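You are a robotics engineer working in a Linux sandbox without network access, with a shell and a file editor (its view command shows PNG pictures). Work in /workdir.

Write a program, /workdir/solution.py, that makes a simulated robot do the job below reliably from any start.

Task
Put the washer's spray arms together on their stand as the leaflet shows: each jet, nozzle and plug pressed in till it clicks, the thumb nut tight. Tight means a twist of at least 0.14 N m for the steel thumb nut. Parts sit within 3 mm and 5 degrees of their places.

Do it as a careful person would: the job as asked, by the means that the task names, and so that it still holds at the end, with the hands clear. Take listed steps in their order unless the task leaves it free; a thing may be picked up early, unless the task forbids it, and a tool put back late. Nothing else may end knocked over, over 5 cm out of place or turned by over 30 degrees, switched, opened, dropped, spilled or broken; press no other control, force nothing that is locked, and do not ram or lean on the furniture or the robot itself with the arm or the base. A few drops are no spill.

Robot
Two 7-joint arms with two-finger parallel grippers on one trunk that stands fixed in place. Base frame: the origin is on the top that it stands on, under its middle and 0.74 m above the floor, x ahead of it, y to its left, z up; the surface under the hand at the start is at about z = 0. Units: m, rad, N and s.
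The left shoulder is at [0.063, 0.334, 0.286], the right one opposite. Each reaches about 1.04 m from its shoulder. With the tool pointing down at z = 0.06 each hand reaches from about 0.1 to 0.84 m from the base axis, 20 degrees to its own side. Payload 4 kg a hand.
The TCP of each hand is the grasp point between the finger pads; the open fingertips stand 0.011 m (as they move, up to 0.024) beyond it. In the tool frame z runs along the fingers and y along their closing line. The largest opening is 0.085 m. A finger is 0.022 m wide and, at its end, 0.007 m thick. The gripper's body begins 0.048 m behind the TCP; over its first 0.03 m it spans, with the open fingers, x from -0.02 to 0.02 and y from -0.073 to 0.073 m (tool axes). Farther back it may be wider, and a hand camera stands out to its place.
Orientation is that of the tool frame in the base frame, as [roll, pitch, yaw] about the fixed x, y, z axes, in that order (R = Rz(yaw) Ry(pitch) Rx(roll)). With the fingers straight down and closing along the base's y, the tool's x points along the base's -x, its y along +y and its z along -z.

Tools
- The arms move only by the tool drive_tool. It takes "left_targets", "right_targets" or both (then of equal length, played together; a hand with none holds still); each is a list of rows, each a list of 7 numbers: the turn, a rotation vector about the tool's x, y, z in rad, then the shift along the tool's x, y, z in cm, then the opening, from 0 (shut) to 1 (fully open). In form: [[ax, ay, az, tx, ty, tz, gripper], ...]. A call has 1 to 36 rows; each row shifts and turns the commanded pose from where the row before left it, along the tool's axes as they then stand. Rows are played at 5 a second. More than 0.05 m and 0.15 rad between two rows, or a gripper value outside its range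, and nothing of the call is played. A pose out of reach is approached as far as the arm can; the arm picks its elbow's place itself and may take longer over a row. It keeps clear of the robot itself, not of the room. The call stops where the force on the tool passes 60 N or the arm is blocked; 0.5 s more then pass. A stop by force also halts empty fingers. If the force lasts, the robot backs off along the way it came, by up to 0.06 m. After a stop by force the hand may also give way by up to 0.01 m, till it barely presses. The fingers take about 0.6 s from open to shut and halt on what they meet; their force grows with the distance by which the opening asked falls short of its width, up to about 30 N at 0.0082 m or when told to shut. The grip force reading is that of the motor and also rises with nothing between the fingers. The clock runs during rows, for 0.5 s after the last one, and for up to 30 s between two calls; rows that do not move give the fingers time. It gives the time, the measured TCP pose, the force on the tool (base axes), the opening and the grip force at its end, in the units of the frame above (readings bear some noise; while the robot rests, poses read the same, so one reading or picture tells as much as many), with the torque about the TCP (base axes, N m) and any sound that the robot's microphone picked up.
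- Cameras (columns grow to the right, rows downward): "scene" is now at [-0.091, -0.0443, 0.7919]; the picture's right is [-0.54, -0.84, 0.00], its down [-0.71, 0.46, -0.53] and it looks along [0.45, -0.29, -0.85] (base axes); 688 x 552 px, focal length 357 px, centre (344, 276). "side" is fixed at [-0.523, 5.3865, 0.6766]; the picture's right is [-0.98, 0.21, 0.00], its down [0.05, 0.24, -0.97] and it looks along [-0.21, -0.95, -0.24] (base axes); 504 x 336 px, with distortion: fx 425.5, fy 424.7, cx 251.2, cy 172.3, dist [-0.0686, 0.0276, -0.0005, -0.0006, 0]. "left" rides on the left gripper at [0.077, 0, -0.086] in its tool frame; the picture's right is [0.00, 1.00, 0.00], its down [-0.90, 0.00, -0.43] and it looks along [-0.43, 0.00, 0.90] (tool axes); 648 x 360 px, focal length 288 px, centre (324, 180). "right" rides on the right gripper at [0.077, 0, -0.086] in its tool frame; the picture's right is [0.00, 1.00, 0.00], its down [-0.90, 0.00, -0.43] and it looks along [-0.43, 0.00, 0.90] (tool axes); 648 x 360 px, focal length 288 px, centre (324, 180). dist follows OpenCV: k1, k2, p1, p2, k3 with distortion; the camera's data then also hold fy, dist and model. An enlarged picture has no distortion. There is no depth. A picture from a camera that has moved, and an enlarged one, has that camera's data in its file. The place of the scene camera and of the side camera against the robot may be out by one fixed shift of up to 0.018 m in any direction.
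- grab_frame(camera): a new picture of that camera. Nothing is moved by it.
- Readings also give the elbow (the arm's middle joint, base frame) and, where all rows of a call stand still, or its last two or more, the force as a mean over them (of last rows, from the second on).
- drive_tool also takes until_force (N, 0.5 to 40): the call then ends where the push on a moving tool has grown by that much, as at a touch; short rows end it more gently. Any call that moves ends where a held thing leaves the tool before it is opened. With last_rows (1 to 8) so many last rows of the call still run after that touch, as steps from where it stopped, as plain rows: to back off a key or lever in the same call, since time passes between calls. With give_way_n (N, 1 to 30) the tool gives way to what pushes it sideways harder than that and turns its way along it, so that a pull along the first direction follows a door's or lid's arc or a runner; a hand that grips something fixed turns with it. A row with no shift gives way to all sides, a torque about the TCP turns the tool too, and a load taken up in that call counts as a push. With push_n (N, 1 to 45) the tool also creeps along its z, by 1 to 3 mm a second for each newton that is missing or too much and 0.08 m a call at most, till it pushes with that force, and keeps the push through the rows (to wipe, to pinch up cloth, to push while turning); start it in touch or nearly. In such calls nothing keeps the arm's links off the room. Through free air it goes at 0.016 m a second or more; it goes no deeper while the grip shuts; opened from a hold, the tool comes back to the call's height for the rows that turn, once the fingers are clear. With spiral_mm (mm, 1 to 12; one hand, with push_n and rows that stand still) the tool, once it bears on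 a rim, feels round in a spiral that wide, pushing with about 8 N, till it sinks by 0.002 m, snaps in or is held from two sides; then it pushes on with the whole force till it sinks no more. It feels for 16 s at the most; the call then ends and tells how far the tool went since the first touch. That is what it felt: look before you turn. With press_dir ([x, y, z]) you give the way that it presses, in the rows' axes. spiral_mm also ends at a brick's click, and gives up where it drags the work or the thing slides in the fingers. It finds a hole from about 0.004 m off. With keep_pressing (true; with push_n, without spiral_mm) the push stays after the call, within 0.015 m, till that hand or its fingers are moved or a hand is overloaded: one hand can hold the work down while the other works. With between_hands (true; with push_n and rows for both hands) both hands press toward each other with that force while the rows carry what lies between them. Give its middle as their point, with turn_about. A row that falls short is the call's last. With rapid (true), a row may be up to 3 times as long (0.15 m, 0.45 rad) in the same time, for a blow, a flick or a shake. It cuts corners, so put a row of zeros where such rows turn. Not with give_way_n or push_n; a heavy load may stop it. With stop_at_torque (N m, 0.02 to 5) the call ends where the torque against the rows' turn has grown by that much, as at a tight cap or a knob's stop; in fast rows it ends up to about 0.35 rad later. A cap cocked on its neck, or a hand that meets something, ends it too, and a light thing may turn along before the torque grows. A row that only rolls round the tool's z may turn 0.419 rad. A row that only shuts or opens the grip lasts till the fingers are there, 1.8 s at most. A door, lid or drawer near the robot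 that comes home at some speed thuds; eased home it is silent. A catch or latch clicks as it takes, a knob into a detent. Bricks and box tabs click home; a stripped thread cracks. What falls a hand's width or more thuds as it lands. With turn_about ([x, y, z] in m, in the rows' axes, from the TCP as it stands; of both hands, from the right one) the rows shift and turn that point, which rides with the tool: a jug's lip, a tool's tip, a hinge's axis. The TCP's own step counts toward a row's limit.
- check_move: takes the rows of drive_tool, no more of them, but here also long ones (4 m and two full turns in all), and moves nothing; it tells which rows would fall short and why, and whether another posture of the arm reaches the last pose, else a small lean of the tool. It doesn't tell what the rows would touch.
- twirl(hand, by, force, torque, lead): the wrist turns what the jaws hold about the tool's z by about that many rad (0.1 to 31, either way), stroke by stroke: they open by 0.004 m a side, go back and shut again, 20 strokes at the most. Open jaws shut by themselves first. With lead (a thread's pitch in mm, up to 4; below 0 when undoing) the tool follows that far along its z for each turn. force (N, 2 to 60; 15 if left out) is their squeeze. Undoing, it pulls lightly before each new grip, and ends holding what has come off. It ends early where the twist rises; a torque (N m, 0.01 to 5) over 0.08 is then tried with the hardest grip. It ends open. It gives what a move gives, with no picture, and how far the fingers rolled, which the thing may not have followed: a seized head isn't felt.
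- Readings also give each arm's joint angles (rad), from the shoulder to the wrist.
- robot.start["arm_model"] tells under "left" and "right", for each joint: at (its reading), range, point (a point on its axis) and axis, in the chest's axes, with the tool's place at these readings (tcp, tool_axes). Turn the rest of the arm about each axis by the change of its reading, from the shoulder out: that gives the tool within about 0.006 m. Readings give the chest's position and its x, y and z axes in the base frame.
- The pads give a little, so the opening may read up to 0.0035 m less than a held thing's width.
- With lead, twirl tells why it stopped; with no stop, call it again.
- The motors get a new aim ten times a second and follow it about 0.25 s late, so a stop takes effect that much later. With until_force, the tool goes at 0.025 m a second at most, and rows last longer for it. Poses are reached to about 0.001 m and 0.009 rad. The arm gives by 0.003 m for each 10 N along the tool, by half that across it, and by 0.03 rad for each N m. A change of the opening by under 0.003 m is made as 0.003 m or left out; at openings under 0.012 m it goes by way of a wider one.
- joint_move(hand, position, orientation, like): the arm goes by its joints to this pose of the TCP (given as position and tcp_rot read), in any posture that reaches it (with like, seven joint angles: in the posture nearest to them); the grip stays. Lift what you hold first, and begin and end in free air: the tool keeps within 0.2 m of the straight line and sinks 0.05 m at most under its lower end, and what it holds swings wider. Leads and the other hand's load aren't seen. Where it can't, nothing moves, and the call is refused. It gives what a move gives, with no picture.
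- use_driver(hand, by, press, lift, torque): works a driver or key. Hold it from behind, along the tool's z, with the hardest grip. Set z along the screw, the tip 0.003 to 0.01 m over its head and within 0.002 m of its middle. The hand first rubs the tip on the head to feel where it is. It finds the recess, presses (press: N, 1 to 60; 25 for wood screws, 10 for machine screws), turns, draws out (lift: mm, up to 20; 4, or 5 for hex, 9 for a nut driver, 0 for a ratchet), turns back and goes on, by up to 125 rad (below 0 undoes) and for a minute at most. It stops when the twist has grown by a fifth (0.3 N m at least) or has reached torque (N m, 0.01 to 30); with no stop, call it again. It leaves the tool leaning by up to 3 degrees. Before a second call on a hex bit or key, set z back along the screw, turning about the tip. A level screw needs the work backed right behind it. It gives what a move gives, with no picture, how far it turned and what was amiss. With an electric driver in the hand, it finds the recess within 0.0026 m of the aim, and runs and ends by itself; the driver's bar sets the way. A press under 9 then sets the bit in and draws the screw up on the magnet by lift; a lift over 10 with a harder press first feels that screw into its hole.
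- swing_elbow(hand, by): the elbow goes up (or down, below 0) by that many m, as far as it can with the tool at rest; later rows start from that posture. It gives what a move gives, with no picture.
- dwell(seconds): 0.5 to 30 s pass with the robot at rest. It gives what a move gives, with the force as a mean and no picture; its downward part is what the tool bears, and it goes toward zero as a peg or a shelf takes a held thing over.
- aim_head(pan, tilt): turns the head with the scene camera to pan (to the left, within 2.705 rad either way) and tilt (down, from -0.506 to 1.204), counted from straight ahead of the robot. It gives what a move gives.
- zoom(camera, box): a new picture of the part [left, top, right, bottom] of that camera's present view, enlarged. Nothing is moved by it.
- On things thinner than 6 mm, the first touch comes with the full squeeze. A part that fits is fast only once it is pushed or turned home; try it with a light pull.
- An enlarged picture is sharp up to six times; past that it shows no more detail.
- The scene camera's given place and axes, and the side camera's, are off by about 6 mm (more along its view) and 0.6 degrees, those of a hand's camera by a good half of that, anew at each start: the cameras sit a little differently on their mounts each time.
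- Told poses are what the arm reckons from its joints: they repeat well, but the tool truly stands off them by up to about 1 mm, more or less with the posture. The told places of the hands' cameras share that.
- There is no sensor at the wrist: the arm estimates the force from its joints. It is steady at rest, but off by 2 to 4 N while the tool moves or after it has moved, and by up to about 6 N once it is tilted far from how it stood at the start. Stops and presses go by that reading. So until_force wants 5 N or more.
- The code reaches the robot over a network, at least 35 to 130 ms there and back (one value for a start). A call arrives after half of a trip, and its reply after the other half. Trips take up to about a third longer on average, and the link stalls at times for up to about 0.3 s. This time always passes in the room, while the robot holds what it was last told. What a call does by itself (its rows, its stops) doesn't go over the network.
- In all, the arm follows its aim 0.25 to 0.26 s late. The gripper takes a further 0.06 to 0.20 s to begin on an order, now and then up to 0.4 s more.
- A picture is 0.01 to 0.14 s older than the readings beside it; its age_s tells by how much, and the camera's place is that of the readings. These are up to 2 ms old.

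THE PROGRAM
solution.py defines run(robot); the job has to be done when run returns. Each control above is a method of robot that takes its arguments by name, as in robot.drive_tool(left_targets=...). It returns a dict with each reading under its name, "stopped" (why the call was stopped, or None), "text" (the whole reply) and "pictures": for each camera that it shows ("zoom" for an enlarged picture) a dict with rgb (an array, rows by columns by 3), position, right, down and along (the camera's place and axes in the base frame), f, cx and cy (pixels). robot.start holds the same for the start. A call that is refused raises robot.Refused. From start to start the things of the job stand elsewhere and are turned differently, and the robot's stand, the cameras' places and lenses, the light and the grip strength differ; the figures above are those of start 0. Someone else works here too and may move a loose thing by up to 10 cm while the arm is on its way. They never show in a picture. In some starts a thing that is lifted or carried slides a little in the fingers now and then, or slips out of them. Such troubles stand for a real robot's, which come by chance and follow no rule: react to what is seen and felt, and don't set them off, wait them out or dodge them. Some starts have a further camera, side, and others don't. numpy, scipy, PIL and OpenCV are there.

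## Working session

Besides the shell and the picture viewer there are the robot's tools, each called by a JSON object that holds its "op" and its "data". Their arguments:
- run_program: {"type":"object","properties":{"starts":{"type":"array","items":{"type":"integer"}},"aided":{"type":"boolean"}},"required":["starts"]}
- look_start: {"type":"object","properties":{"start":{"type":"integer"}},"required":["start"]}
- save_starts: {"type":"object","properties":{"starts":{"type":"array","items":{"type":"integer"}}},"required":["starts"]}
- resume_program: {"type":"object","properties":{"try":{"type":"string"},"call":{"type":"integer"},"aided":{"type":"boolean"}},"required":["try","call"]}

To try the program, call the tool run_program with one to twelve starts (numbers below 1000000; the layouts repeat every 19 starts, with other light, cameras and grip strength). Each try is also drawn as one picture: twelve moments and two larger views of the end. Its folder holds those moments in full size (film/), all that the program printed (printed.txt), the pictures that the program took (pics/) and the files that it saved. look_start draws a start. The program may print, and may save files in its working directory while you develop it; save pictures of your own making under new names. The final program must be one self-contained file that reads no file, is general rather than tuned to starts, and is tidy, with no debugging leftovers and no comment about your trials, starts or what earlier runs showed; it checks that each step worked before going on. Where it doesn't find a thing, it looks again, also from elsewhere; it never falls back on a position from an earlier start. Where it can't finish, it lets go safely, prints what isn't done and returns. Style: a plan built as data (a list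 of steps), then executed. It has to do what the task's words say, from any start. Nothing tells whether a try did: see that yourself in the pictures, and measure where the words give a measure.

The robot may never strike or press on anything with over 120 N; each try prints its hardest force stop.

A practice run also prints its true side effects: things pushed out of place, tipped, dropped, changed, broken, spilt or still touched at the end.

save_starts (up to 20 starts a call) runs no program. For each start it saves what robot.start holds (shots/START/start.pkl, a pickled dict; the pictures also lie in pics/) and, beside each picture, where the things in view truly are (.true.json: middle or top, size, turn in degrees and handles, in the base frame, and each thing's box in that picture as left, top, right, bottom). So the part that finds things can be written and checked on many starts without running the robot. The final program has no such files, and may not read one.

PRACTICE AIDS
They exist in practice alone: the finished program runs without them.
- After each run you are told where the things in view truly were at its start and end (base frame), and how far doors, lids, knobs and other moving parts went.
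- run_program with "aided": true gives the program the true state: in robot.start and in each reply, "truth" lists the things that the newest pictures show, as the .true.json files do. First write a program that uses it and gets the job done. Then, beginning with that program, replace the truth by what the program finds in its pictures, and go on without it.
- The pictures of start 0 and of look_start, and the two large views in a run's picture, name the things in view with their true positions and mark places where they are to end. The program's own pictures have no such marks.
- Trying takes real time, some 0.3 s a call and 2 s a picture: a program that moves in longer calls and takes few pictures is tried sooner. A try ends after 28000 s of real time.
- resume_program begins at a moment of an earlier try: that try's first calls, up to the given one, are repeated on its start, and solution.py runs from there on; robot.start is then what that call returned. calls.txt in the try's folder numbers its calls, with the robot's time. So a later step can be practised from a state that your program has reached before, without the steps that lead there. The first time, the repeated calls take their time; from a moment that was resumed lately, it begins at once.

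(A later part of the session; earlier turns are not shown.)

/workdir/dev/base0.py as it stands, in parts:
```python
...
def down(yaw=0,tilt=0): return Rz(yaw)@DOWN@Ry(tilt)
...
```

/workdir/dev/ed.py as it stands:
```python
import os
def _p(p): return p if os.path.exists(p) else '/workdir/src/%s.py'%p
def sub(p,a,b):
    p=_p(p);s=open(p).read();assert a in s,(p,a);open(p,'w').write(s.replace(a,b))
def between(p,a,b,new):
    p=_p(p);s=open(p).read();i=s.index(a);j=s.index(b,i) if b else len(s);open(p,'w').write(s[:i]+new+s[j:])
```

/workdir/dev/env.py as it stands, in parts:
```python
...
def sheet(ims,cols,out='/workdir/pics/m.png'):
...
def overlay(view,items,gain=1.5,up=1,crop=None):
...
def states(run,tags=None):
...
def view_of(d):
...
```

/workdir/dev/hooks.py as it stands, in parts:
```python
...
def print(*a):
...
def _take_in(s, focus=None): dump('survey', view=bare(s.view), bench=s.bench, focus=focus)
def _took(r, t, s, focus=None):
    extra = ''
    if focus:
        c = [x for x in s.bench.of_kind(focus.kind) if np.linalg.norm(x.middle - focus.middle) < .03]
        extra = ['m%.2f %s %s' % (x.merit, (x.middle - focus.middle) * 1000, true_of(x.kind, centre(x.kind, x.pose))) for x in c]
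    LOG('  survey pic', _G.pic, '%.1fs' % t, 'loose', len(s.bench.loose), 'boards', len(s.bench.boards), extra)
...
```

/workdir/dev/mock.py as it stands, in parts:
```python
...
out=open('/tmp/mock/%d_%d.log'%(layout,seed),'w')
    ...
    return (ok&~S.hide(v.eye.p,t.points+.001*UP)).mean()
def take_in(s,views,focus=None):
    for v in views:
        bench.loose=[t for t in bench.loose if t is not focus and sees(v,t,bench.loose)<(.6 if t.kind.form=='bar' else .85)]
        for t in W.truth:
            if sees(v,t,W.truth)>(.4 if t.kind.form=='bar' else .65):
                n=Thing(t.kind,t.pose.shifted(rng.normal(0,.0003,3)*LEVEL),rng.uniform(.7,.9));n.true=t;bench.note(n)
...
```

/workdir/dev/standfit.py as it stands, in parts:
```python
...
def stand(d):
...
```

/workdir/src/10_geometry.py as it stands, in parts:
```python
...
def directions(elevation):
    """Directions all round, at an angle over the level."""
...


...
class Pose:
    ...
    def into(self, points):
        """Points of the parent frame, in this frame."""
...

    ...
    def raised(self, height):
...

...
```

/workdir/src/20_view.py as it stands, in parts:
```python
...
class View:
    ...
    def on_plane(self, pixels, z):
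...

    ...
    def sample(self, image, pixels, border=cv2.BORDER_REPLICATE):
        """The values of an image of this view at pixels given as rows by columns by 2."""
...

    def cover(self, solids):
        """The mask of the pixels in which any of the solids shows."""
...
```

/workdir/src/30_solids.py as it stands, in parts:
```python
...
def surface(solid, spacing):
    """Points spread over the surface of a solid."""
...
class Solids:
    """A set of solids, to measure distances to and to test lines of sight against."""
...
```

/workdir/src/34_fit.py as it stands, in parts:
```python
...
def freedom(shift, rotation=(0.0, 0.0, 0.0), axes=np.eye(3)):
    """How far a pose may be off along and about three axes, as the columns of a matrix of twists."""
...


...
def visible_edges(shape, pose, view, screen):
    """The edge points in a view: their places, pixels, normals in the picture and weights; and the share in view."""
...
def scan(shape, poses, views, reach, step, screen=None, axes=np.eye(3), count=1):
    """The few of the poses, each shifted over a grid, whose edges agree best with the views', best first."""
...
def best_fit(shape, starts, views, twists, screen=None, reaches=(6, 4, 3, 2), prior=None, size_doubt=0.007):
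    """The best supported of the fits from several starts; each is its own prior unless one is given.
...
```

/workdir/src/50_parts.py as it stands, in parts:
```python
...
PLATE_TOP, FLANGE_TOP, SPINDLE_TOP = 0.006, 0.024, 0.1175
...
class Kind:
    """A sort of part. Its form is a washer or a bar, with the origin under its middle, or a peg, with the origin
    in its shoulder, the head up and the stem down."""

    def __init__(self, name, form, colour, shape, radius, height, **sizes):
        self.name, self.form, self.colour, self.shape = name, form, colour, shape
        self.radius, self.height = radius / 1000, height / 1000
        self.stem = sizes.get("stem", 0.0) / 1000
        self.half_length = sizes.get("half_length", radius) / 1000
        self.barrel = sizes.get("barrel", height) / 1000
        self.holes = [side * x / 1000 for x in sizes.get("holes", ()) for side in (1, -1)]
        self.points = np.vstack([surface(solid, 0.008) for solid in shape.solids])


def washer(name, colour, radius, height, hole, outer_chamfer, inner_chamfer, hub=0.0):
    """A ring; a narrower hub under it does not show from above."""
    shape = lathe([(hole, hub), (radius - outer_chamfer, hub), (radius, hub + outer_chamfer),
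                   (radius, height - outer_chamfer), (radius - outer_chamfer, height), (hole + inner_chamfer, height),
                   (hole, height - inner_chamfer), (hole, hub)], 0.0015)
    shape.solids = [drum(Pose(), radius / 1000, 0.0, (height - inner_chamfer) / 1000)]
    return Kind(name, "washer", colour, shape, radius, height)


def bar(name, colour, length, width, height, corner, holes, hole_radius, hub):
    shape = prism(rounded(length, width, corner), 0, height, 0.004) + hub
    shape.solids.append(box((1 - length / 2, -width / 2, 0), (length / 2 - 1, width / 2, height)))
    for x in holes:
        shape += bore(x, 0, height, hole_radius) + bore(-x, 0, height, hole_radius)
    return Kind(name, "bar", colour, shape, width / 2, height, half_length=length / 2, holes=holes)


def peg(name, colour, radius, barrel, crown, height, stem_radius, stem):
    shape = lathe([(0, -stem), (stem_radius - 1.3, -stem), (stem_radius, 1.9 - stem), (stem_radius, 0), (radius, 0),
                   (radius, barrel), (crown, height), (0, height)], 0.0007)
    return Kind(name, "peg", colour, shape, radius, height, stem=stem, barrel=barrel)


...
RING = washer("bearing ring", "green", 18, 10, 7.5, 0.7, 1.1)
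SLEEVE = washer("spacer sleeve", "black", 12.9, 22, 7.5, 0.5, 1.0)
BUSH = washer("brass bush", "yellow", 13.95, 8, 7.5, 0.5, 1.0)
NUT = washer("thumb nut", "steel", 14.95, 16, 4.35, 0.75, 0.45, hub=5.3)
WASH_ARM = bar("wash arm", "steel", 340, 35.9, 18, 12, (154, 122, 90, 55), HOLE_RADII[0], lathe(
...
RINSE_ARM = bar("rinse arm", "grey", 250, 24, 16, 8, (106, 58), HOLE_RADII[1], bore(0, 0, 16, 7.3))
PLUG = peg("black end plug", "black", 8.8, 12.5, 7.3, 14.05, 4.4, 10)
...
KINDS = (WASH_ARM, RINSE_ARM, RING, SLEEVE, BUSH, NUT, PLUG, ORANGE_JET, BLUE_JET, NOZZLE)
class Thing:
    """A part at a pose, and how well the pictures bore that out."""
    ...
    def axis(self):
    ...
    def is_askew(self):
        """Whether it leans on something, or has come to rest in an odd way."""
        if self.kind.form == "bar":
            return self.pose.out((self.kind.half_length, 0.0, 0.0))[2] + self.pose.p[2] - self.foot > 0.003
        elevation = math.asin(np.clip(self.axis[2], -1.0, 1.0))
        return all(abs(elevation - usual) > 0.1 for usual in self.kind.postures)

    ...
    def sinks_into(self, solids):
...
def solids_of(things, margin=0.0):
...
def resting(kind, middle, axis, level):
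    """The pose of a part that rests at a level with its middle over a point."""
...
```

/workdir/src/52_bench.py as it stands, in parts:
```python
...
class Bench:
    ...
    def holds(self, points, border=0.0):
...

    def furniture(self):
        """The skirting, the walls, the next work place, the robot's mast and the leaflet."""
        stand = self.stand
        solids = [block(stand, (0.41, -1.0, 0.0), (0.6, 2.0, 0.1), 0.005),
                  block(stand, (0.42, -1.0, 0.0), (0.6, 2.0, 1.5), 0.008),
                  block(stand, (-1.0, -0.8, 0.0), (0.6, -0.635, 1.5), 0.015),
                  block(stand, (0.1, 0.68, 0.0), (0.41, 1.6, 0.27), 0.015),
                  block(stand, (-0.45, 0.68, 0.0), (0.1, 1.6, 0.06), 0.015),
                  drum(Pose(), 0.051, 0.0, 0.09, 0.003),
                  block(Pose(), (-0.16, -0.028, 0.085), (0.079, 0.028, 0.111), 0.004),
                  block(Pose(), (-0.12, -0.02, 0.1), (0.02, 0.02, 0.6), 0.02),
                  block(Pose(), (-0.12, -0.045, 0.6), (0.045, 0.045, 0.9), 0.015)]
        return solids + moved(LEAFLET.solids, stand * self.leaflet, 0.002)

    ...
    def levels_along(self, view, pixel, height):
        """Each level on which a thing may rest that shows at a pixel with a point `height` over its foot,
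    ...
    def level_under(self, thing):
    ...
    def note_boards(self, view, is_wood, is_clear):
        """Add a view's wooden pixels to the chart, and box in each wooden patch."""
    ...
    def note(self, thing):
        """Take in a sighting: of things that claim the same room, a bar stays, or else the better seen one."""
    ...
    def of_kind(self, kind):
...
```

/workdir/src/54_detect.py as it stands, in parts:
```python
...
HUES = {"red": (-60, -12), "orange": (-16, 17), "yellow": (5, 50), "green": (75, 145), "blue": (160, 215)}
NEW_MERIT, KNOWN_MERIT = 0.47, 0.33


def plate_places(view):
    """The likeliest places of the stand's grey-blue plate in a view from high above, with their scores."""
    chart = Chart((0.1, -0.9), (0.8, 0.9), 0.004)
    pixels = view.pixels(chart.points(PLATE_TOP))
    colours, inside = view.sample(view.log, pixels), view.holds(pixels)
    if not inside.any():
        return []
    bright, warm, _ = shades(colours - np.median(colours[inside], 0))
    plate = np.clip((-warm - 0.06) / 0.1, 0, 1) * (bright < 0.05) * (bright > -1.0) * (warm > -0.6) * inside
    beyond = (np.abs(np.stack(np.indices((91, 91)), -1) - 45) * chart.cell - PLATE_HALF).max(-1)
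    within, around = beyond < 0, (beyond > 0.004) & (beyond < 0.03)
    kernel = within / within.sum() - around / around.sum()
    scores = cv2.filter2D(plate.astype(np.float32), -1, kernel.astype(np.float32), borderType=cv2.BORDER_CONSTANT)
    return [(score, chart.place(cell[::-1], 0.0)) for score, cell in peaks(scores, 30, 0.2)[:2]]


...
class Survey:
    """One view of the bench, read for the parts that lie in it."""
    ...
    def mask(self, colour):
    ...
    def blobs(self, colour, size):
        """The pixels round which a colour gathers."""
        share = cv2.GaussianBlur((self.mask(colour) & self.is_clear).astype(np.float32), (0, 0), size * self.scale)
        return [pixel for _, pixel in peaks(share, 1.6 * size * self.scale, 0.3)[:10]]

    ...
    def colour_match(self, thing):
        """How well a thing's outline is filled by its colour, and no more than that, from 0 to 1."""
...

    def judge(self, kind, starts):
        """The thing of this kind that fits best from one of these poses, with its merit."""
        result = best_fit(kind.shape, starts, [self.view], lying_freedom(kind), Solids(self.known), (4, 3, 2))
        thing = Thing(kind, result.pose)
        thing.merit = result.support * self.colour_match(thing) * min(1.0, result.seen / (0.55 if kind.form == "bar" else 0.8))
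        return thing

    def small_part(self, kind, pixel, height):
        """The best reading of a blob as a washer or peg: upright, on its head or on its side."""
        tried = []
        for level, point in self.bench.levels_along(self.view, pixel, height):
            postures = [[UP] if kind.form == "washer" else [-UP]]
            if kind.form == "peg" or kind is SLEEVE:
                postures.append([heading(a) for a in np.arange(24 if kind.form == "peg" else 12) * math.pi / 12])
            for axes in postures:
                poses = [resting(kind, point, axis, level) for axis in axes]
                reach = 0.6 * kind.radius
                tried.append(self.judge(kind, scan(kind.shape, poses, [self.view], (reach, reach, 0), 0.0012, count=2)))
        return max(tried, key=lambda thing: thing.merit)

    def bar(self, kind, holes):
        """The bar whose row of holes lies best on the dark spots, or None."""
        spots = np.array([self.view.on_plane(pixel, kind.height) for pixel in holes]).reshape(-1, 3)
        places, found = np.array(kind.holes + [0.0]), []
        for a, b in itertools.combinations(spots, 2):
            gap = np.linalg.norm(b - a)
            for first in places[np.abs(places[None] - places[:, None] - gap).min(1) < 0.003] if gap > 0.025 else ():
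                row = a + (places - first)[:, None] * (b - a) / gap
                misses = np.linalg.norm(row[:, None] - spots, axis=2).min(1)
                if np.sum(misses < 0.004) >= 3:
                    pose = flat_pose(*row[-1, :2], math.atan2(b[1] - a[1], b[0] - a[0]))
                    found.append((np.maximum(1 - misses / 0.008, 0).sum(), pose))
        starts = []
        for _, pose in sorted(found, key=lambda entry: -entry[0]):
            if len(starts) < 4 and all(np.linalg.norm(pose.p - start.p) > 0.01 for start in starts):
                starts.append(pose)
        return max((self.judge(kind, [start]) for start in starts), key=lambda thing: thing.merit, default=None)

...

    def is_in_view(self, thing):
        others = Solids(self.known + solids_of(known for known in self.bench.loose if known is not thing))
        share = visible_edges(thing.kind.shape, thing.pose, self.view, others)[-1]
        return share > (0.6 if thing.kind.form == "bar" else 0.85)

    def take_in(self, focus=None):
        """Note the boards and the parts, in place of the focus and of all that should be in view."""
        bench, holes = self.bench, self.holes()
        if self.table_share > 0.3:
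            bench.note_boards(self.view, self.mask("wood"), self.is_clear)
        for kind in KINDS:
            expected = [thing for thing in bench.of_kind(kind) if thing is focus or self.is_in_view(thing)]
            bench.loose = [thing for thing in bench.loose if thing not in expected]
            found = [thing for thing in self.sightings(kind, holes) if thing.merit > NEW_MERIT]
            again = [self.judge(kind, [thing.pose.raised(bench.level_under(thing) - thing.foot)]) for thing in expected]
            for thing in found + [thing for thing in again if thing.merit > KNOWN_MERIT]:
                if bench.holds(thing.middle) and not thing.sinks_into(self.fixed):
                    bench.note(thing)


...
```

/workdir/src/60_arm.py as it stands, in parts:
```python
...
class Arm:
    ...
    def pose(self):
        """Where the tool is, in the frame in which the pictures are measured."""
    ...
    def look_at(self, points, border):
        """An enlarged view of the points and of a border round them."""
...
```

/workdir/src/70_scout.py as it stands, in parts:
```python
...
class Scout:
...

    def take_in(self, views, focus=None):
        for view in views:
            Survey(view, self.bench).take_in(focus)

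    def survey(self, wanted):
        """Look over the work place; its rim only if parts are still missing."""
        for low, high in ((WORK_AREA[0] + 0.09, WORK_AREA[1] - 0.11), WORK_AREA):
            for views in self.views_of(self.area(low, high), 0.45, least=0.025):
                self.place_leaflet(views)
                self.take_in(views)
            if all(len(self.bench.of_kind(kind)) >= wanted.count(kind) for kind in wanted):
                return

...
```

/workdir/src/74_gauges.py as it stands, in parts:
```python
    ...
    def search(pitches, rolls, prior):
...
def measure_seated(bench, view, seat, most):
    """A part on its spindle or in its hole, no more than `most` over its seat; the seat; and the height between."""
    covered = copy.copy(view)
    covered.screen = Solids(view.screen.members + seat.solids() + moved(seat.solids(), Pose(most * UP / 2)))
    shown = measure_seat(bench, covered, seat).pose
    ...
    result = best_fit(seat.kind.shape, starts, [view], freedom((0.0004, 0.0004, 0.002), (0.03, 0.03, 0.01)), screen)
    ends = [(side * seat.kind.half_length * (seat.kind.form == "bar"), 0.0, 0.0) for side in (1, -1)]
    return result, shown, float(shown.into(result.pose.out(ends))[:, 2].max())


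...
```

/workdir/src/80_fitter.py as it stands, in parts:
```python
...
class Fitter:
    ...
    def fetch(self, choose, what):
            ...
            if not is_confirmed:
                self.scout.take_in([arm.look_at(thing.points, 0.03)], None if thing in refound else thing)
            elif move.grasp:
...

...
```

```bash
cd /workdir && grep -n "half_length" src/* | cut -c1-170; cat > /tmp/e2.py <<'E'
exec(open('/workdir/dev/ed.py').read())
sub('50_parts', '''            return self.pose.out((self.kind.half_length, 0.0, 0.0))[2] + self.pose.p[2] - self.foot > 0.003
''', '''            return self.pose.out(self.kind.ends)[:, 2].max() > 0.003
''')
sub('50_parts', '''        self.half_length = sizes.get("half_length", radius) / 1000
''', '''        self.ends = [(side * sizes.get("length", 0.0) / 2000, 0.0, 0.0) for side in (1, -1)]
''')
sub('50_parts', 'half_length=length / 2, holes=holes', 'length=length, holes=holes')
sub('50_parts', '''    in its shoulder, the head up and the stem down."""
''', '''    in its shoulder, the head up and the stem down. Its postures are the elevations of its axis in which it lies."""
''')
sub('50_parts', '''        self.points = np.vstack([surface(solid, 0.008) for solid in shape.solids])
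''', '''        self.postures = sizes.get("postures", (math.pi / 2,))
        self.points = np.vstack([surface(solid, 0.008) for solid in shape.solids])
''')
sub('50_parts', '''    return Kind(name, "washer", colour, shape, radius, height)''',
 '''    return Kind(name, "washer", colour, shape, radius, height, postures=(math.pi / 2,) + (0.0,) * (height > 1.5 * radius))''')
sub('50_parts', '''stem=stem, barrel=barrel)''', '''stem=stem, barrel=barrel, postures=(-math.pi / 2, 0.0))''')
sub('74_gauges', '''    ends = [(side * seat.kind.half_length * (seat.kind.form == "bar"), 0.0, 0.0) for side in (1, -1)]
    return result, shown, float(shown.into(result.pose.out(ends))[:, 2].max())''',
'''    return result, shown, float(shown.into(result.pose.out(seat.kind.ends))[:, 2].max())''')

sub('54_detect', '''NEW_MERIT, KNOWN_MERIT = 0.47, 0.33
''', '''NEW_MERIT, KNOWN_MERIT, SURE_MERIT = 0.47, 0.33, 0.7

# What is tried as well for a part that is sought: elevations of a small part's axis, and levels under a bar.
ODD_POSTURES = {"washer": (1.3, 1.05, 0.7, 0.35, 0.0), "peg": (-1.15, -0.7, -0.3, 0.3, 0.7)}
ODD_LEVELS = np.arange(0.008, 0.1, 0.012)
''')
between('54_detect', '    def judge(self, kind, starts):', '        places, found = np.array(kind.holes', '''    def judge(self, kind, starts):
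        """The thing of this kind that fits best from one of these poses, with its merit."""
        is_askew = Thing(kind, starts[0]).is_askew
        result = best_fit(kind.shape, starts, [self.view], lying_freedom(kind, is_askew), Solids(self.known),
                          (8, 6, 4, 3, 2) if is_askew else (4, 3, 2))
        thing, seen = Thing(kind, result.pose), min(1.0, result.seen / (0.55 if kind.form == "bar" else 0.8))
        thing.merit = result.support * self.colour_match(thing) * seen * (0.88 if is_askew else 1.0)
        return thing

    def posed(self, kind, places, elevations):
        """Readings of a washer or peg that rests at one of some places, with its axis at one of some elevations."""
        axes, reach = [axis for elevation in elevations for axis in directions(elevation)], 0.6 * kind.radius
        for level, point in places:
            poses = [resting(kind, point, axis, level) for axis in axes]
            starts = scan(kind.shape, poses, [self.view], (reach, reach, 0), 0.0012, count=max(2, len(elevations)))
            yield self.judge(kind, starts)

    def small_part(self, kind, pixel, height, is_sought):
        """The best reading of a blob as a washer or peg."""
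        places = self.bench.levels_along(self.view, pixel, height)
        thing = likeliest(thing for posture in kind.postures for thing in self.posed(kind, places, [posture]))
        if is_sought and thing.merit < SURE_MERIT:
            return likeliest([thing, *self.posed(kind, places, ODD_POSTURES[kind.form])])
        return thing

    def bars(self, kind, holes, level):
        """Readings of a bar at a level, wherever its row of holes lies well on the dark spots."""
        spots = np.array([self.view.on_plane(pixel, level + kind.height) for pixel in holes]).reshape(-1, 3)
''')
sub('54_detect', '''math.atan2(b[1] - a[1], b[0] - a[0]))
''', '''math.atan2(b[1] - a[1], b[0] - a[0]), level)
''')
between('54_detect', '        return max((self.judge(kind, [start])', '    def is_in_view', '''        return [self.judge(kind, [start]) for start in starts]

    def sightings(self, kind, holes, is_sought):
        if kind.form == "bar":
            found = self.bars(kind, holes, 0.0)
            if is_sought and all(thing.merit < SURE_MERIT for thing in found):
                found += [thing for level in ODD_LEVELS for thing in self.bars(kind, holes, level)]
            return found
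        if kind is NUT:
            bars = [thing for thing in self.bench.loose + self.bench.fitted if thing.kind.form == "bar"]
            drilled = self.view.cover(self.bench.boards + solids_of(bars))
            return [self.small_part(kind, pixel, kind.height, is_sought) for pixel in holes
                    if not drilled[round(pixel[1]), round(pixel[0])]]
        size = (0.55 if kind.form == "peg" else 0.75) * kind.radius
        return [self.small_part(kind, pixel, kind.height / 2, is_sought) for pixel in self.blobs(kind.colour, size)]

''')
between('54_detect', '    def take_in(self, focus=None):', None, '''    def again(self, thing):
        """A new reading of a known thing."""
        lift = 0.0 if thing.is_askew else self.bench.level_under(thing) - thing.foot
        return self.judge(thing.kind, [thing.pose.raised(lift)])

    def take_in(self, sought=None, focus=None):
        """Note the boards and the parts, in place of the focus and of all that should be in view."""
        bench, holes = self.bench, self.holes()
        if self.table_share > 0.3:
            bench.note_boards(self.view, self.mask("wood"), self.is_clear)
        for kind in KINDS:
            expected = [thing for thing in bench.of_kind(kind) if thing is focus or self.is_in_view(thing)]
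            bench.loose = [thing for thing in bench.loose if thing not in expected]
            found = [thing for thing in self.sightings(kind, holes, kind is sought) if thing.merit > NEW_MERIT]
            for thing in found + [thing for thing in map(self.again, expected) if thing.merit > KNOWN_MERIT]:
                if bench.holds(thing.middle) and (bench.is_on_spindle(thing) or not thing.sinks_into(self.fixed)):
                    bench.note(thing)


def likeliest(things):
    return max(things, key=lambda thing: thing.merit)


def lying_freedom(kind, is_askew):
    """How far the pose of a part that rests on the bench may be off a first guess."""
    if not is_askew:
        return freedom((0.004, 0.004, 0.0006), (0.004, 0.004, 0.2 if kind.form == "peg" else 0.03))
    if kind.form == "bar":
        return freedom((0.006, 0.006, 0.008), (0.12, 0.12, 0.03))
    return freedom((0.004, 0.004, 0.002), (0.15, 0.15, 0.2))
''')
sub('52_bench', '''    def furniture(self):''', '''    def is_on_spindle(self, thing):
        """Whether the spindle passes through a washer or bar that is not yet fitted, or points at it from close by."""
        is_free = thing.kind.form != "peg" and all(other.kind is not thing.kind for other in self.fitted)
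        return is_free and np.hypot(*self.stand.into(thing.pose.p)[:2]) < 0.008 and thing.pose.p[2] > FLANGE_TOP

    def furniture(self):''')
sub('70_scout', '''    def take_in(self, views, focus=None):
        for view in views:
            Survey(view, self.bench).take_in(focus)''', '''    def take_in(self, views, sought=None, focus=None):
        for view in views:
            Survey(view, self.bench).take_in(sought, focus)''')
sub('70_scout', '''                self.take_in(views)
                if len(self.bench.of_kind(kind)) >= count:''', '''                self.take_in(views, kind)
                if len(self.bench.of_kind(kind)) >= count:''')
sub('80_fitter', '''[arm.look_at(thing.points, 0.03)], None if''', '''[arm.look_at(thing.points, 0.03)], thing.kind, None if''')
E
python3 /tmp/e2.py; sed -i 's/def _take_in(s, focus=None): dump(.survey., view=bare(s.view), bench=s.bench, focus=focus)/def _take_in(s, sought=None, focus=None): dump("survey", view=bare(s.view), bench=s.bench, focus=focus, sought=sought)/; s/def _took(r, t, s, focus=None):/def _took(r, t, s, sought=None, focus=None):/' dev/hooks.py; sed -i 's/def take_in(s,views,focus=None):/def take_in(s,views,sought=None,focus=None):/' dev/mock.py; grep -n "sought" dev/hooks.py dev/mock.py | cut -c1-150
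```

```text
src/50_parts.py:68:        self.half_length = sizes.get("half_length", radius) / 1000
src/50_parts.py:88:    return Kind(name, "bar", colour, shape, width / 2, height, half_length=length / 2, holes=holes)
src/50_parts.py:142:            return self.pose.out((self.kind.half_length, 0.0, 0.0))[2] + self.pose.p[2] - self.foot > 0.003
src/74_gauges.py:68:    ends = [(side * seat.kind.half_length * (seat.kind.form == "bar"), 0.0, 0.0) for side in (1, -1)]
dev/hooks.py:63:def _take_in(s, sought=None, focus=None): dump("survey", view=bare(s.view), bench=s.bench, focus=focus, sought=sought)
dev/hooks.py:64:def _took(r, t, s, sought=None, focus=None):
dev/mock.py:59:def take_in(s,views,sought=None,focus=None):
```

```bash
cd /workdir && cat > /tmp/t1.py <<'E'
exec(open('/workdir/dev/env.py').read())
def desc(b,t): return '%s m%.2f %s el %.0f'%(t.kind.name.split()[-1],t.merit,np.round(b.stand.into(t.middle)*1000),math.degrees(math.asin(t.axis[2])))
ims=[]
for run,kind,pics in (('043_start21',PLUG,range(73,90)),('041_start5',RINSE_ARM,range(112,125))):
    for d in states(run,('survey',)):
        if d['pic'] in pics or getattr(d['view'],'pic',-1) in pics:
            v=view_of(d);b=d['bench'];t=time.time();Survey(v,b).take_in(kind)
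            print(run,d['view'].pic,'%.1fs'%(time.time()-t),[desc(b,t) for t in b.of_kind(kind)])
            for t in b.of_kind(kind):
                if t.is_askew and len(ims)<6 and len(visible_edges(kind.shape,t.pose,v,None)[0])>10: ims.append(overlay(v,[(kind.shape,t.pose)],up=3 if kind is PLUG else 1,crop=(400,300)))
sheet(ims,3)
E
python3 /tmp/t1.py
```

```text
043_start21 72 16.4s []
043_start21 73 16.1s []
043_start21 74 8.4s []
043_start21 75 10.1s ['plug m0.57 [ -72. -179.    9.] el -0']
043_start21 76 5.5s ['plug m0.62 [ -72. -179.   13.] el -45']
043_start21 77 12.6s ['plug m0.64 [ -73. -179.   10.] el -45']
043_start21 78 10.0s ['plug m0.64 [ -73. -179.   10.] el -46']
043_start21 79 10.4s ['plug m0.58 [ -71. -179.   10.] el -45']
043_start21 80 10.0s ['plug m0.58 [ -71. -179.   10.] el -45']
043_start21 81 13.6s ['plug m0.65 [ -71. -179.   10.] el -45']
043_start21 82 5.0s []
043_start21 83 11.6s ['plug m0.63 [ -70. -179.   10.] el -46']
043_start21 84 6.5s ['plug m0.52 [ -70. -179.    9.] el 0']
043_start21 85 6.4s ['plug m0.61 [ -72. -179.   13.] el -45']
043_start21 86 11.9s ['plug m0.64 [ -72. -179.   10.] el -45']
043_start21 87 5.7s ['plug m0.64 [ -72. -179.   10.] el -45']
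043_start21 88 7.5s ['plug m0.56 [ -71. -179.   10.] el -45']
043_start21 89 6.4s ['plug m0.57 [ -71. -179.   10.] el -46']
041_start5 117 4.4s []
041_start5 118 4.9s ['arm m0.66 [-2.  1. 88.] el 89']
041_start5 119 7.4s ['arm m0.62 [-3.  0. 87.] el 89']
041_start5 120 4.7s []
041_start5 121 7.0s ['arm m0.65 [-2. -0. 87.] el 87']
041_start5 122 2.9s []
```

```bash
cd /workdir && uptime; cat > /tmp/t2.py <<'E'
exec(open('/workdir/dev/env.py').read())
import cProfile,pstats
D=[d for d in states('043_start21',('survey',)) if d['view'].pic in (72,73,77,81)]
for k in (None,PLUG):
    pr=cProfile.Profile();t=time.time()
    for d in D:
        v=view_of(d);b=copy.copy(d['bench']);b.loose=list(b.loose);pr.enable();Survey(v,b).take_in(k);pr.disable()
    print(k and k.name,(time.time()-t)/len(D))
    s=io.StringIO() if 0 else None
    pstats.Stats(pr).sort_stats('cumtime').print_stats(16)
E
python3 /tmp/t2.py | grep -v '^$' | cut -c1-130
```

```text
 05:22:23 up 12:34,  0 users,  load average: 0.76, 0.60, 0.57
None 4.1293047070503235
         3041684 function calls (3016003 primitive calls) in 16.436 seconds
   Ordered by: cumulative time
   List reduced from 365 to 16 due to restriction <16>
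   ncalls  tottime  percall  cumtime  percall filename:lineno(function)
        4    0.003    0.001   16.005    4.001 /workdir/src/54_detect.py:187(take_in)
       40    0.002    0.000   15.303    0.383 /workdir/src/54_detect.py:163(sightings)
      158    0.001    0.000   13.872    0.088 /workdir/src/54_detect.py:137(small_part)
26472/821    0.017    0.000   13.812    0.017 {built-in method builtins.max}
      158    0.000    0.000   13.811    0.087 /workdir/src/54_detect.py:201(likeliest)
      389    0.004    0.000   13.809    0.035 /workdir/src/54_detect.py:140(<genexpr>)
      453    0.008    0.000   13.805    0.030 /workdir/src/54_detect.py:129(posed)
      272    0.009    0.000    8.191    0.030 /workdir/src/54_detect.py:120(judge)
     3259    0.443    0.000    7.255    0.002 /workdir/src/34_fit.py:17(visible_edges)
      272    0.020    0.000    6.681    0.025 /workdir/src/34_fit.py:110(best_fit)
      503    0.609    0.001    6.642    0.013 /workdir/src/34_fit.py:47(fit)
      231    0.743    0.003    6.169    0.027 /workdir/src/34_fit.py:87(scan)
     3259    1.002    0.000    4.057    0.001 /workdir/src/32_shapes.py:23(edges)
     8017    2.508    0.000    3.319    0.000 /workdir/src/30_solids.py:85(hide)
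    10848    0.916    0.000    1.470    0.000 /workdir/src/20_view.py:28(pixels)
      272    0.180    0.001    1.421    0.005 /workdir/src/54_detect.py:108(colour_match)
black end plug 10.028418719768524
         7643628 function calls (7617977 primitive calls) in 40.046 seconds
   Ordered by: cumulative time
   List reduced from 363 to 16 due to restriction <16>
   ncalls  tottime  percall  cumtime  percall filename:lineno(function)
        4    0.003    0.001   39.672    9.918 /workdir/src/54_detect.py:187(take_in)
       40    0.002    0.000   38.944    0.974 /workdir/src/54_detect.py:163(sightings)
      158    0.006    0.000   37.475    0.237 /workdir/src/54_detect.py:137(small_part)
      526    0.022    0.000   37.398    0.071 /workdir/src/54_detect.py:129(posed)
      268    2.554    0.010   23.213    0.087 /workdir/src/34_fit.py:87(scan)
     8604    1.285    0.000   21.421    0.002 /workdir/src/34_fit.py:17(visible_edges)
76208/50557    0.043    0.000   15.215    0.000 {built-in method builtins.max}
      194    0.000    0.000   15.189    0.078 /workdir/src/54_detect.py:201(likeliest)
      389    0.005    0.000   15.187    0.039 /workdir/src/54_detect.py:140(<genexpr>)
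      309    0.011    0.000   14.033    0.045 /workdir/src/54_detect.py:120(judge)
     8604    3.192    0.000   13.406    0.002 /workdir/src/32_shapes.py:23(edges)
      309    0.028    0.000   12.165    0.039 /workdir/src/34_fit.py:110(best_fit)
      688    1.104    0.002   12.109    0.018 /workdir/src/34_fit.py:47(fit)
    19612    6.734    0.000    8.993    0.000 /workdir/src/30_solids.py:85(hide)
    27026    2.580    0.000    4.086    0.000 /workdir/src/20_view.py:28(pixels)
```

```bash
cd /workdir && cat > /tmp/e3.py <<'E'
exec(open('/workdir/dev/ed.py').read())
sub('54_detect', '''        return [self.small_part(kind, pixel, kind.height / 2, is_sought) for pixel in self.blobs(kind.colour, size)]
''', '''        return [self.small_part(kind, pixel, kind.height / 2, is_sought and rank < 5)
                for rank, pixel in enumerate(self.blobs(kind.colour, size))]
''')
sub('54_detect', '''        """The pixels round which a colour gathers."""''', '''        """The pixels round which a colour gathers, the plainest first."""''')
E
python3 /tmp/e3.py; cat > /tmp/t3.py <<'E'
exec(open('/workdir/dev/env.py').read())
import random
random.seed(int(sys.argv[1]))
def desc(b,t): return '%s m%.2f %s el %.0f'%(t.kind.name.split()[-1],t.merit,np.round(b.stand.into(t.middle)*1000),math.degrees(math.asin(t.axis[2])))
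class All:
    pass
old=Survey.sightings
Survey.sightings=lambda s,kind,holes,is_sought: old(s,kind,holes,True)
t0=time.time();n=0
for run in sys.argv[2:]:
    D=list(states(run,('survey',)))
    wide=[d for d in D if d['focus'] is None];close=[d for d in D if d['focus'] is not None]
    for d in random.sample(wide,min(3,len(wide)))+random.sample(close,min(6,len(close))):
        v=view_of(d);b=d['bench'];Survey(v,b).take_in(None,d['focus']);n+=1
        odd=[desc(b,t) for t in b.loose if t.is_askew]
        if odd: print(run,d['view'].pic,d['focus'] and d['focus'].kind.name,odd,flush=True)
print(n,time.time()-t0)
E
(timeout 560 python3 /tmp/t3.py 1 043_start19 043_start23 043_start24 043_start25 > /tmp/a.txt &  timeout 560 python3 /tmp/t3.py 2 043_start26 043_start28 043_start29 043_start30 > /tmp/b.txt; wait); cat /tmp/a.txt /tmp/b.txt | cut -c1-220
```

```text
043_start19 7 None ['nut m0.56 [ 55. 333.  14.] el -5', 'nut m0.58 [ 55. 368.  15.] el -5', 'nut m0.49 [ 78. -19.  21.] el 4', 'nut m0.51 [156. 121.  16.] el 8', 'nut m0.51 [93. 38. 21.] el 0', 'nut m0.48 [97.  1. 21.] e
043_start19 14 None ['nut m0.63 [-96. 172.  18.] el 25', 'nut m0.52 [-180.  154.   18.] el 25', 'nut m0.61 [-135.  163.   18.] el 25', 'nut m0.67 [-95.  72.  22.] el 16', 'nut m0.57 [-97. 117.  23.] el 15', 'nut m0.52 [-
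043_start19 6 None ['nut m0.71 [-87.  46.  21.] el 2', 'nut m0.74 [-85.  77.  20.] el -1', 'nut m0.56 [-96. 112.  21.] el 0', 'nut m0.50 [-198.    7.   32.] el 16']
043_start23 22 None ['nut m0.58 [-198.  185.   15.] el -2', 'nut m0.60 [-245.  191.   15.] el -1', 'nut m0.58 [-144.  179.   16.] el -1', 'nut m0.63 [-154.  343.   15.] el -3', 'nut m0.48 [-96. 173.  15.] el -2', 'nut m0
043_start23 8 None ['nut m0.53 [-35. 313.  15.] el 5', 'nut m0.54 [-66. 313.  15.] el 5', 'nut m0.53 [-62. 220.  16.] el 8', 'nut m0.59 [-154.  347.   14.] el -2', 'nut m0.58 [-56. 166.  12.] el -13', 'nut m0.50 [-103.  
043_start23 28 wash arm ['nut m0.60 [-76.  77.  18.] el 35', 'nut m0.52 [-88. 127.  15.] el 37']
043_start24 14 None ['nut m0.53 [ 58. 372.  28.] el -7', 'nut m0.55 [-30. 312.  14.] el -7', 'nut m0.61 [ 30. 312.  14.] el -8', 'nut m0.69 [-100.  311.   13.] el -8']
043_start24 19 None ['nut m0.63 [-86.  48.  20.] el -0', 'nut m0.66 [-86.  85.  20.] el -1', 'nut m0.49 [-101.  123.   15.] el 3']
043_start24 5 None ['nut m0.69 [-242.   11.    8.] el 78', 'nut m0.50 [ -49. -181.   12.] el -17', 'nut m0.70 [-87.  47.  21.] el 2', 'nut m0.64 [  25. -143.   17.] el 24', 'nut m0.72 [-85.  79.  20.] el -1', 'nut m0.64 
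043_start25 6 None ['nut m0.48 [-251.  -56.   16.] el 17', 'nut m0.49 [-201.   16.   16.] el 16', 'nut m0.75 [-87.  45.  20.] el 2', 'nut m0.48 [-229.  -24.   17.] el 17', 'nut m0.69 [-85.  77.  20.] el -2', 'nut m0.57 [
043_start25 10 None ['nut m0.48 [ 61. 360.  28.] el -7', 'nut m0.50 [ 61. 392.  28.] el -7', 'nut m0.58 [-93. 324.  30.] el 14']
043_start26 5 None ['nut m0.47 [-138.   26.   16.] el 13', 'nut m0.51 [-144.  -58.   15.] el 13', 'nut m0.52 [-149. -127.   16.] el 13', 'nut m0.67 [-83.  42.  21.] el 5', 'nut m0.55 [-82.  76.  21.] el 2', 'nut m0.50 [ 
043_start26 6 None ['nut m0.47 [-144.  -59.   16.] el 13', 'nut m0.67 [-83.  42.  21.] el 5', 'nut m0.70 [-83.  79.  21.] el 5', 'nut m0.58 [ 51. 352.  30.] el 14']
043_start26 17 None ['nut m0.57 [ 56. 335.  14.] el 1', 'nut m0.56 [ 61. 387.  13.] el -1', 'nut m0.54 [  7. 319.  16.] el -1', 'nut m0.56 [-45. 315.  14.] el 3']
043_start26 80 rinse arm ['nut m0.52 [70. 81. 20.] el 54', 'nut m0.55 [-149. -110.   11.] el -4', 'nut m0.48 [-145.  -55.   12.] el -4', 'nut m0.50 [-139.   31.   12.] el -4']
043_start28 15 None ['nut m0.48 [-113. -116.   16.] el 16', 'nut m0.60 [-139. -370.   16.] el 12', 'nut m0.63 [-103.   49.   17.] el 17']
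043_start28 6 None ['nut m0.52 [-127.  309.   18.] el 39', 'nut m0.71 [-85.  45.  20.] el -1', 'nut m0.75 [-85.  78.  20.] el -1', 'nut m0.51 [-97. 113.  20.] el -9']
043_start28 89 rinse arm ['nut m0.55 [-84.  87.  21.] el 64', 'nut m0.48 [-94.  50.  26.] el 20']
043_start29 168 None ['nut m0.50 [-102.  118.   13.] el -9']
043_start29 96 rinse arm ['nut m0.52 [-237.  -95.   15.] el -4', 'nut m0.47 [-334.  -99.   14.] el -5']
043_start30 6 None ['nut m0.74 [-191. -146.    8.] el 82', 'nut m0.75 [-86.  69.  20.] el -1', 'nut m0.53 [-91. 114.  24.] el 30', 'nut m0.59 [ -89. -131.   16.] el 2']
043_start30 5 None ['nut m0.75 [-191. -146.    8.] el 82', 'nut m0.64 [ -29. -331.   13.] el -8', 'nut m0.53 [ -89. -130.   16.] el 3']
043_start30 16 None ['nut m0.60 [-103. -409.   28.] el -7']
```

```bash
cd /workdir && cat > /tmp/t4.py <<'E'
import re,glob,collections,numpy as np
M=collections.defaultdict(list)
for f in glob.glob('runs/04[23]*/log.txt'):
    last=None
    for l in open(f):
        m=re.search(r"survey pic.*\['m([\d.]+)",l)
        if m: last=float(m[1])
        m=re.search(r"gripped (.*?) -?\d",l)
        if m and last: M[m[1]].append(last)
for k,v in M.items(): print(k,len(v),np.percentile(v,[0,5,25,50,75]).round(2))
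E
python3 /tmp/t4.py
```

```text
black end plug 33 [0.64 0.66 0.72 0.79 0.85]
bearing ring 15 [0.79 0.79 0.8  0.82 0.84]
wash arm 15 [0.69 0.7  0.72 0.75 0.8 ]
blue jet 66 [0.71 0.73 0.78 0.81 0.84]
orange jet 37 [0.8  0.81 0.83 0.85 0.87]
spacer sleeve 13 [0.46 0.57 0.74 0.78 0.83]
rinse arm 13 [0.61 0.71 0.8  0.81 0.84]
red nozzle 76 [0.42 0.79 0.85 0.88 0.9 ]
brass bush 7 [0.65 0.66 0.7  0.74 0.77]
thumb nut 10 [0.56 0.57 0.61 0.66 0.72]
```

```bash
cd /workdir && cat > /tmp/e4.py <<'E'
exec(open('/workdir/dev/ed.py').read())
sub('54_detect', '0.47, 0.33, 0.7', '0.47, 0.33, 0.65')
between('54_detect', '# What is tried as well', 'def plate_places', '''ODD_LEVELS = np.arange(0.008, 0.1, 0.012)


''')
sub('54_detect', 'SURE_MERIT = 0.47, 0.33, 0.65\n\n', 'SURE_MERIT = 0.47, 0.33, 0.65\n')
sub('54_detect', 'ODD_POSTURES[kind.form]', 'kind.odd_postures')
sub('50_parts', '''Its postures are the elevations of its axis in which it lies."""''', '''Its postures are the elevations of its axis in which it usually
    lies; the odd ones are those in which it may come to rest after a fall."""''')
sub('50_parts', '''        self.postures = sizes.get("postures", (math.pi / 2,))
''', '''        self.postures, self.odd_postures = sizes.get("postures", ()), sizes.get("odd_postures", ())
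''')
sub('50_parts', '''def washer(name, colour, radius, height, hole, outer_chamfer, inner_chamfer, hub=0.0):''',
'''def washer(name, colour, radius, height, hole, outer_chamfer, inner_chamfer, hub=0.0, postures=(math.pi / 2,),
           odd_postures=(1.3, 1.05, 0.7, 0.35, 0.0)):''')
sub('50_parts', '''postures=(math.pi / 2,) + (0.0,) * (height > 1.5 * radius))''', '''postures=postures, odd_postures=odd_postures)''')
sub('50_parts', '''stem=stem, barrel=barrel, postures=(-math.pi / 2, 0.0))''', '''stem=stem, barrel=barrel, postures=(-math.pi / 2, 0.0),
                odd_postures=(-1.15, -0.7, -0.3, 0.3, 0.7))''')
sub('50_parts', '''7.5, 0.5, 1.0)
BUSH''', '''7.5, 0.5, 1.0, postures=(math.pi / 2, 0.0), odd_postures=(1.3, 0.3))
BUSH''')
sub('50_parts', '''hub=5.3)''', '''hub=5.3, odd_postures=(1.3, 1.1))''')
E
python3 /tmp/e4.py; sed -n 1,12p src/54_detect.py; cat > /tmp/t5.py <<'E'
exec(open('/workdir/dev/env.py').read())
def desc(b,t): return '%s m%.2f %s el %.0f'%(t.kind.name.split()[-1],t.merit,np.round(b.stand.into(t.middle)*1000),math.degrees(math.asin(t.axis[2])))
for run in sys.argv[1:]:
    run=run.split('/')[-1]
    D=list(states(run,('survey',)))
    for d in [d for d in D if d['focus'] is not None and d['focus'].kind in (NUT,BUSH,SLEEVE)]+[d for d in D if d['focus'] is None][:3]:
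        v=view_of(d);k=d['focus'].kind if d['focus'] else NUT;o=[]
        for s in (None,k):
            b=copy.copy(d['bench']);b.loose=list(b.loose);Survey(v,b).take_in(s,d['focus']);o.append([desc(b,t) for t in b.of_kind(k)])
        if o[0]!=o[1]: print(run,d['view'].pic,bool(d['focus']),*o,flush=True)
E
(timeout 560 python3 /tmp/t5.py runs/042* > /tmp/a.txt &  timeout 560 python3 /tmp/t5.py runs/043_start{19,23,24,25,26,28,30} > /tmp/b.txt; wait); cat /tmp/a.txt /tmp/b.txt | cut -c1-220
```

```text
# ---------------------------------------------------------------- finding things in pictures

HUES = {"red": (-60, -12), "orange": (-16, 17), "yellow": (5, 50), "green": (75, 145), "blue": (160, 215)}
NEW_MERIT, KNOWN_MERIT, SURE_MERIT = 0.47, 0.33, 0.65
ODD_LEVELS = np.arange(0.008, 0.1, 0.012)


def plate_places(view):
    """The likeliest places of the stand's grey-blue plate in a view from high above, with their scores."""
    chart = Chart((0.1, -0.9), (0.8, 0.9), 0.004)
    pixels = view.pixels(chart.points(PLATE_TOP))
    colours, inside = view.sample(view.log, pixels), view.holds(pixels)
043_start24 5 False ['nut m0.63 [-240.   11.    8.] el 90'] ['nut m0.67 [-243.   11.    7.] el 67']
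043_start24 6 False ['nut m0.63 [-240.   11.    8.] el 90'] ['nut m0.71 [-241.   12.    7.] el 88']
```

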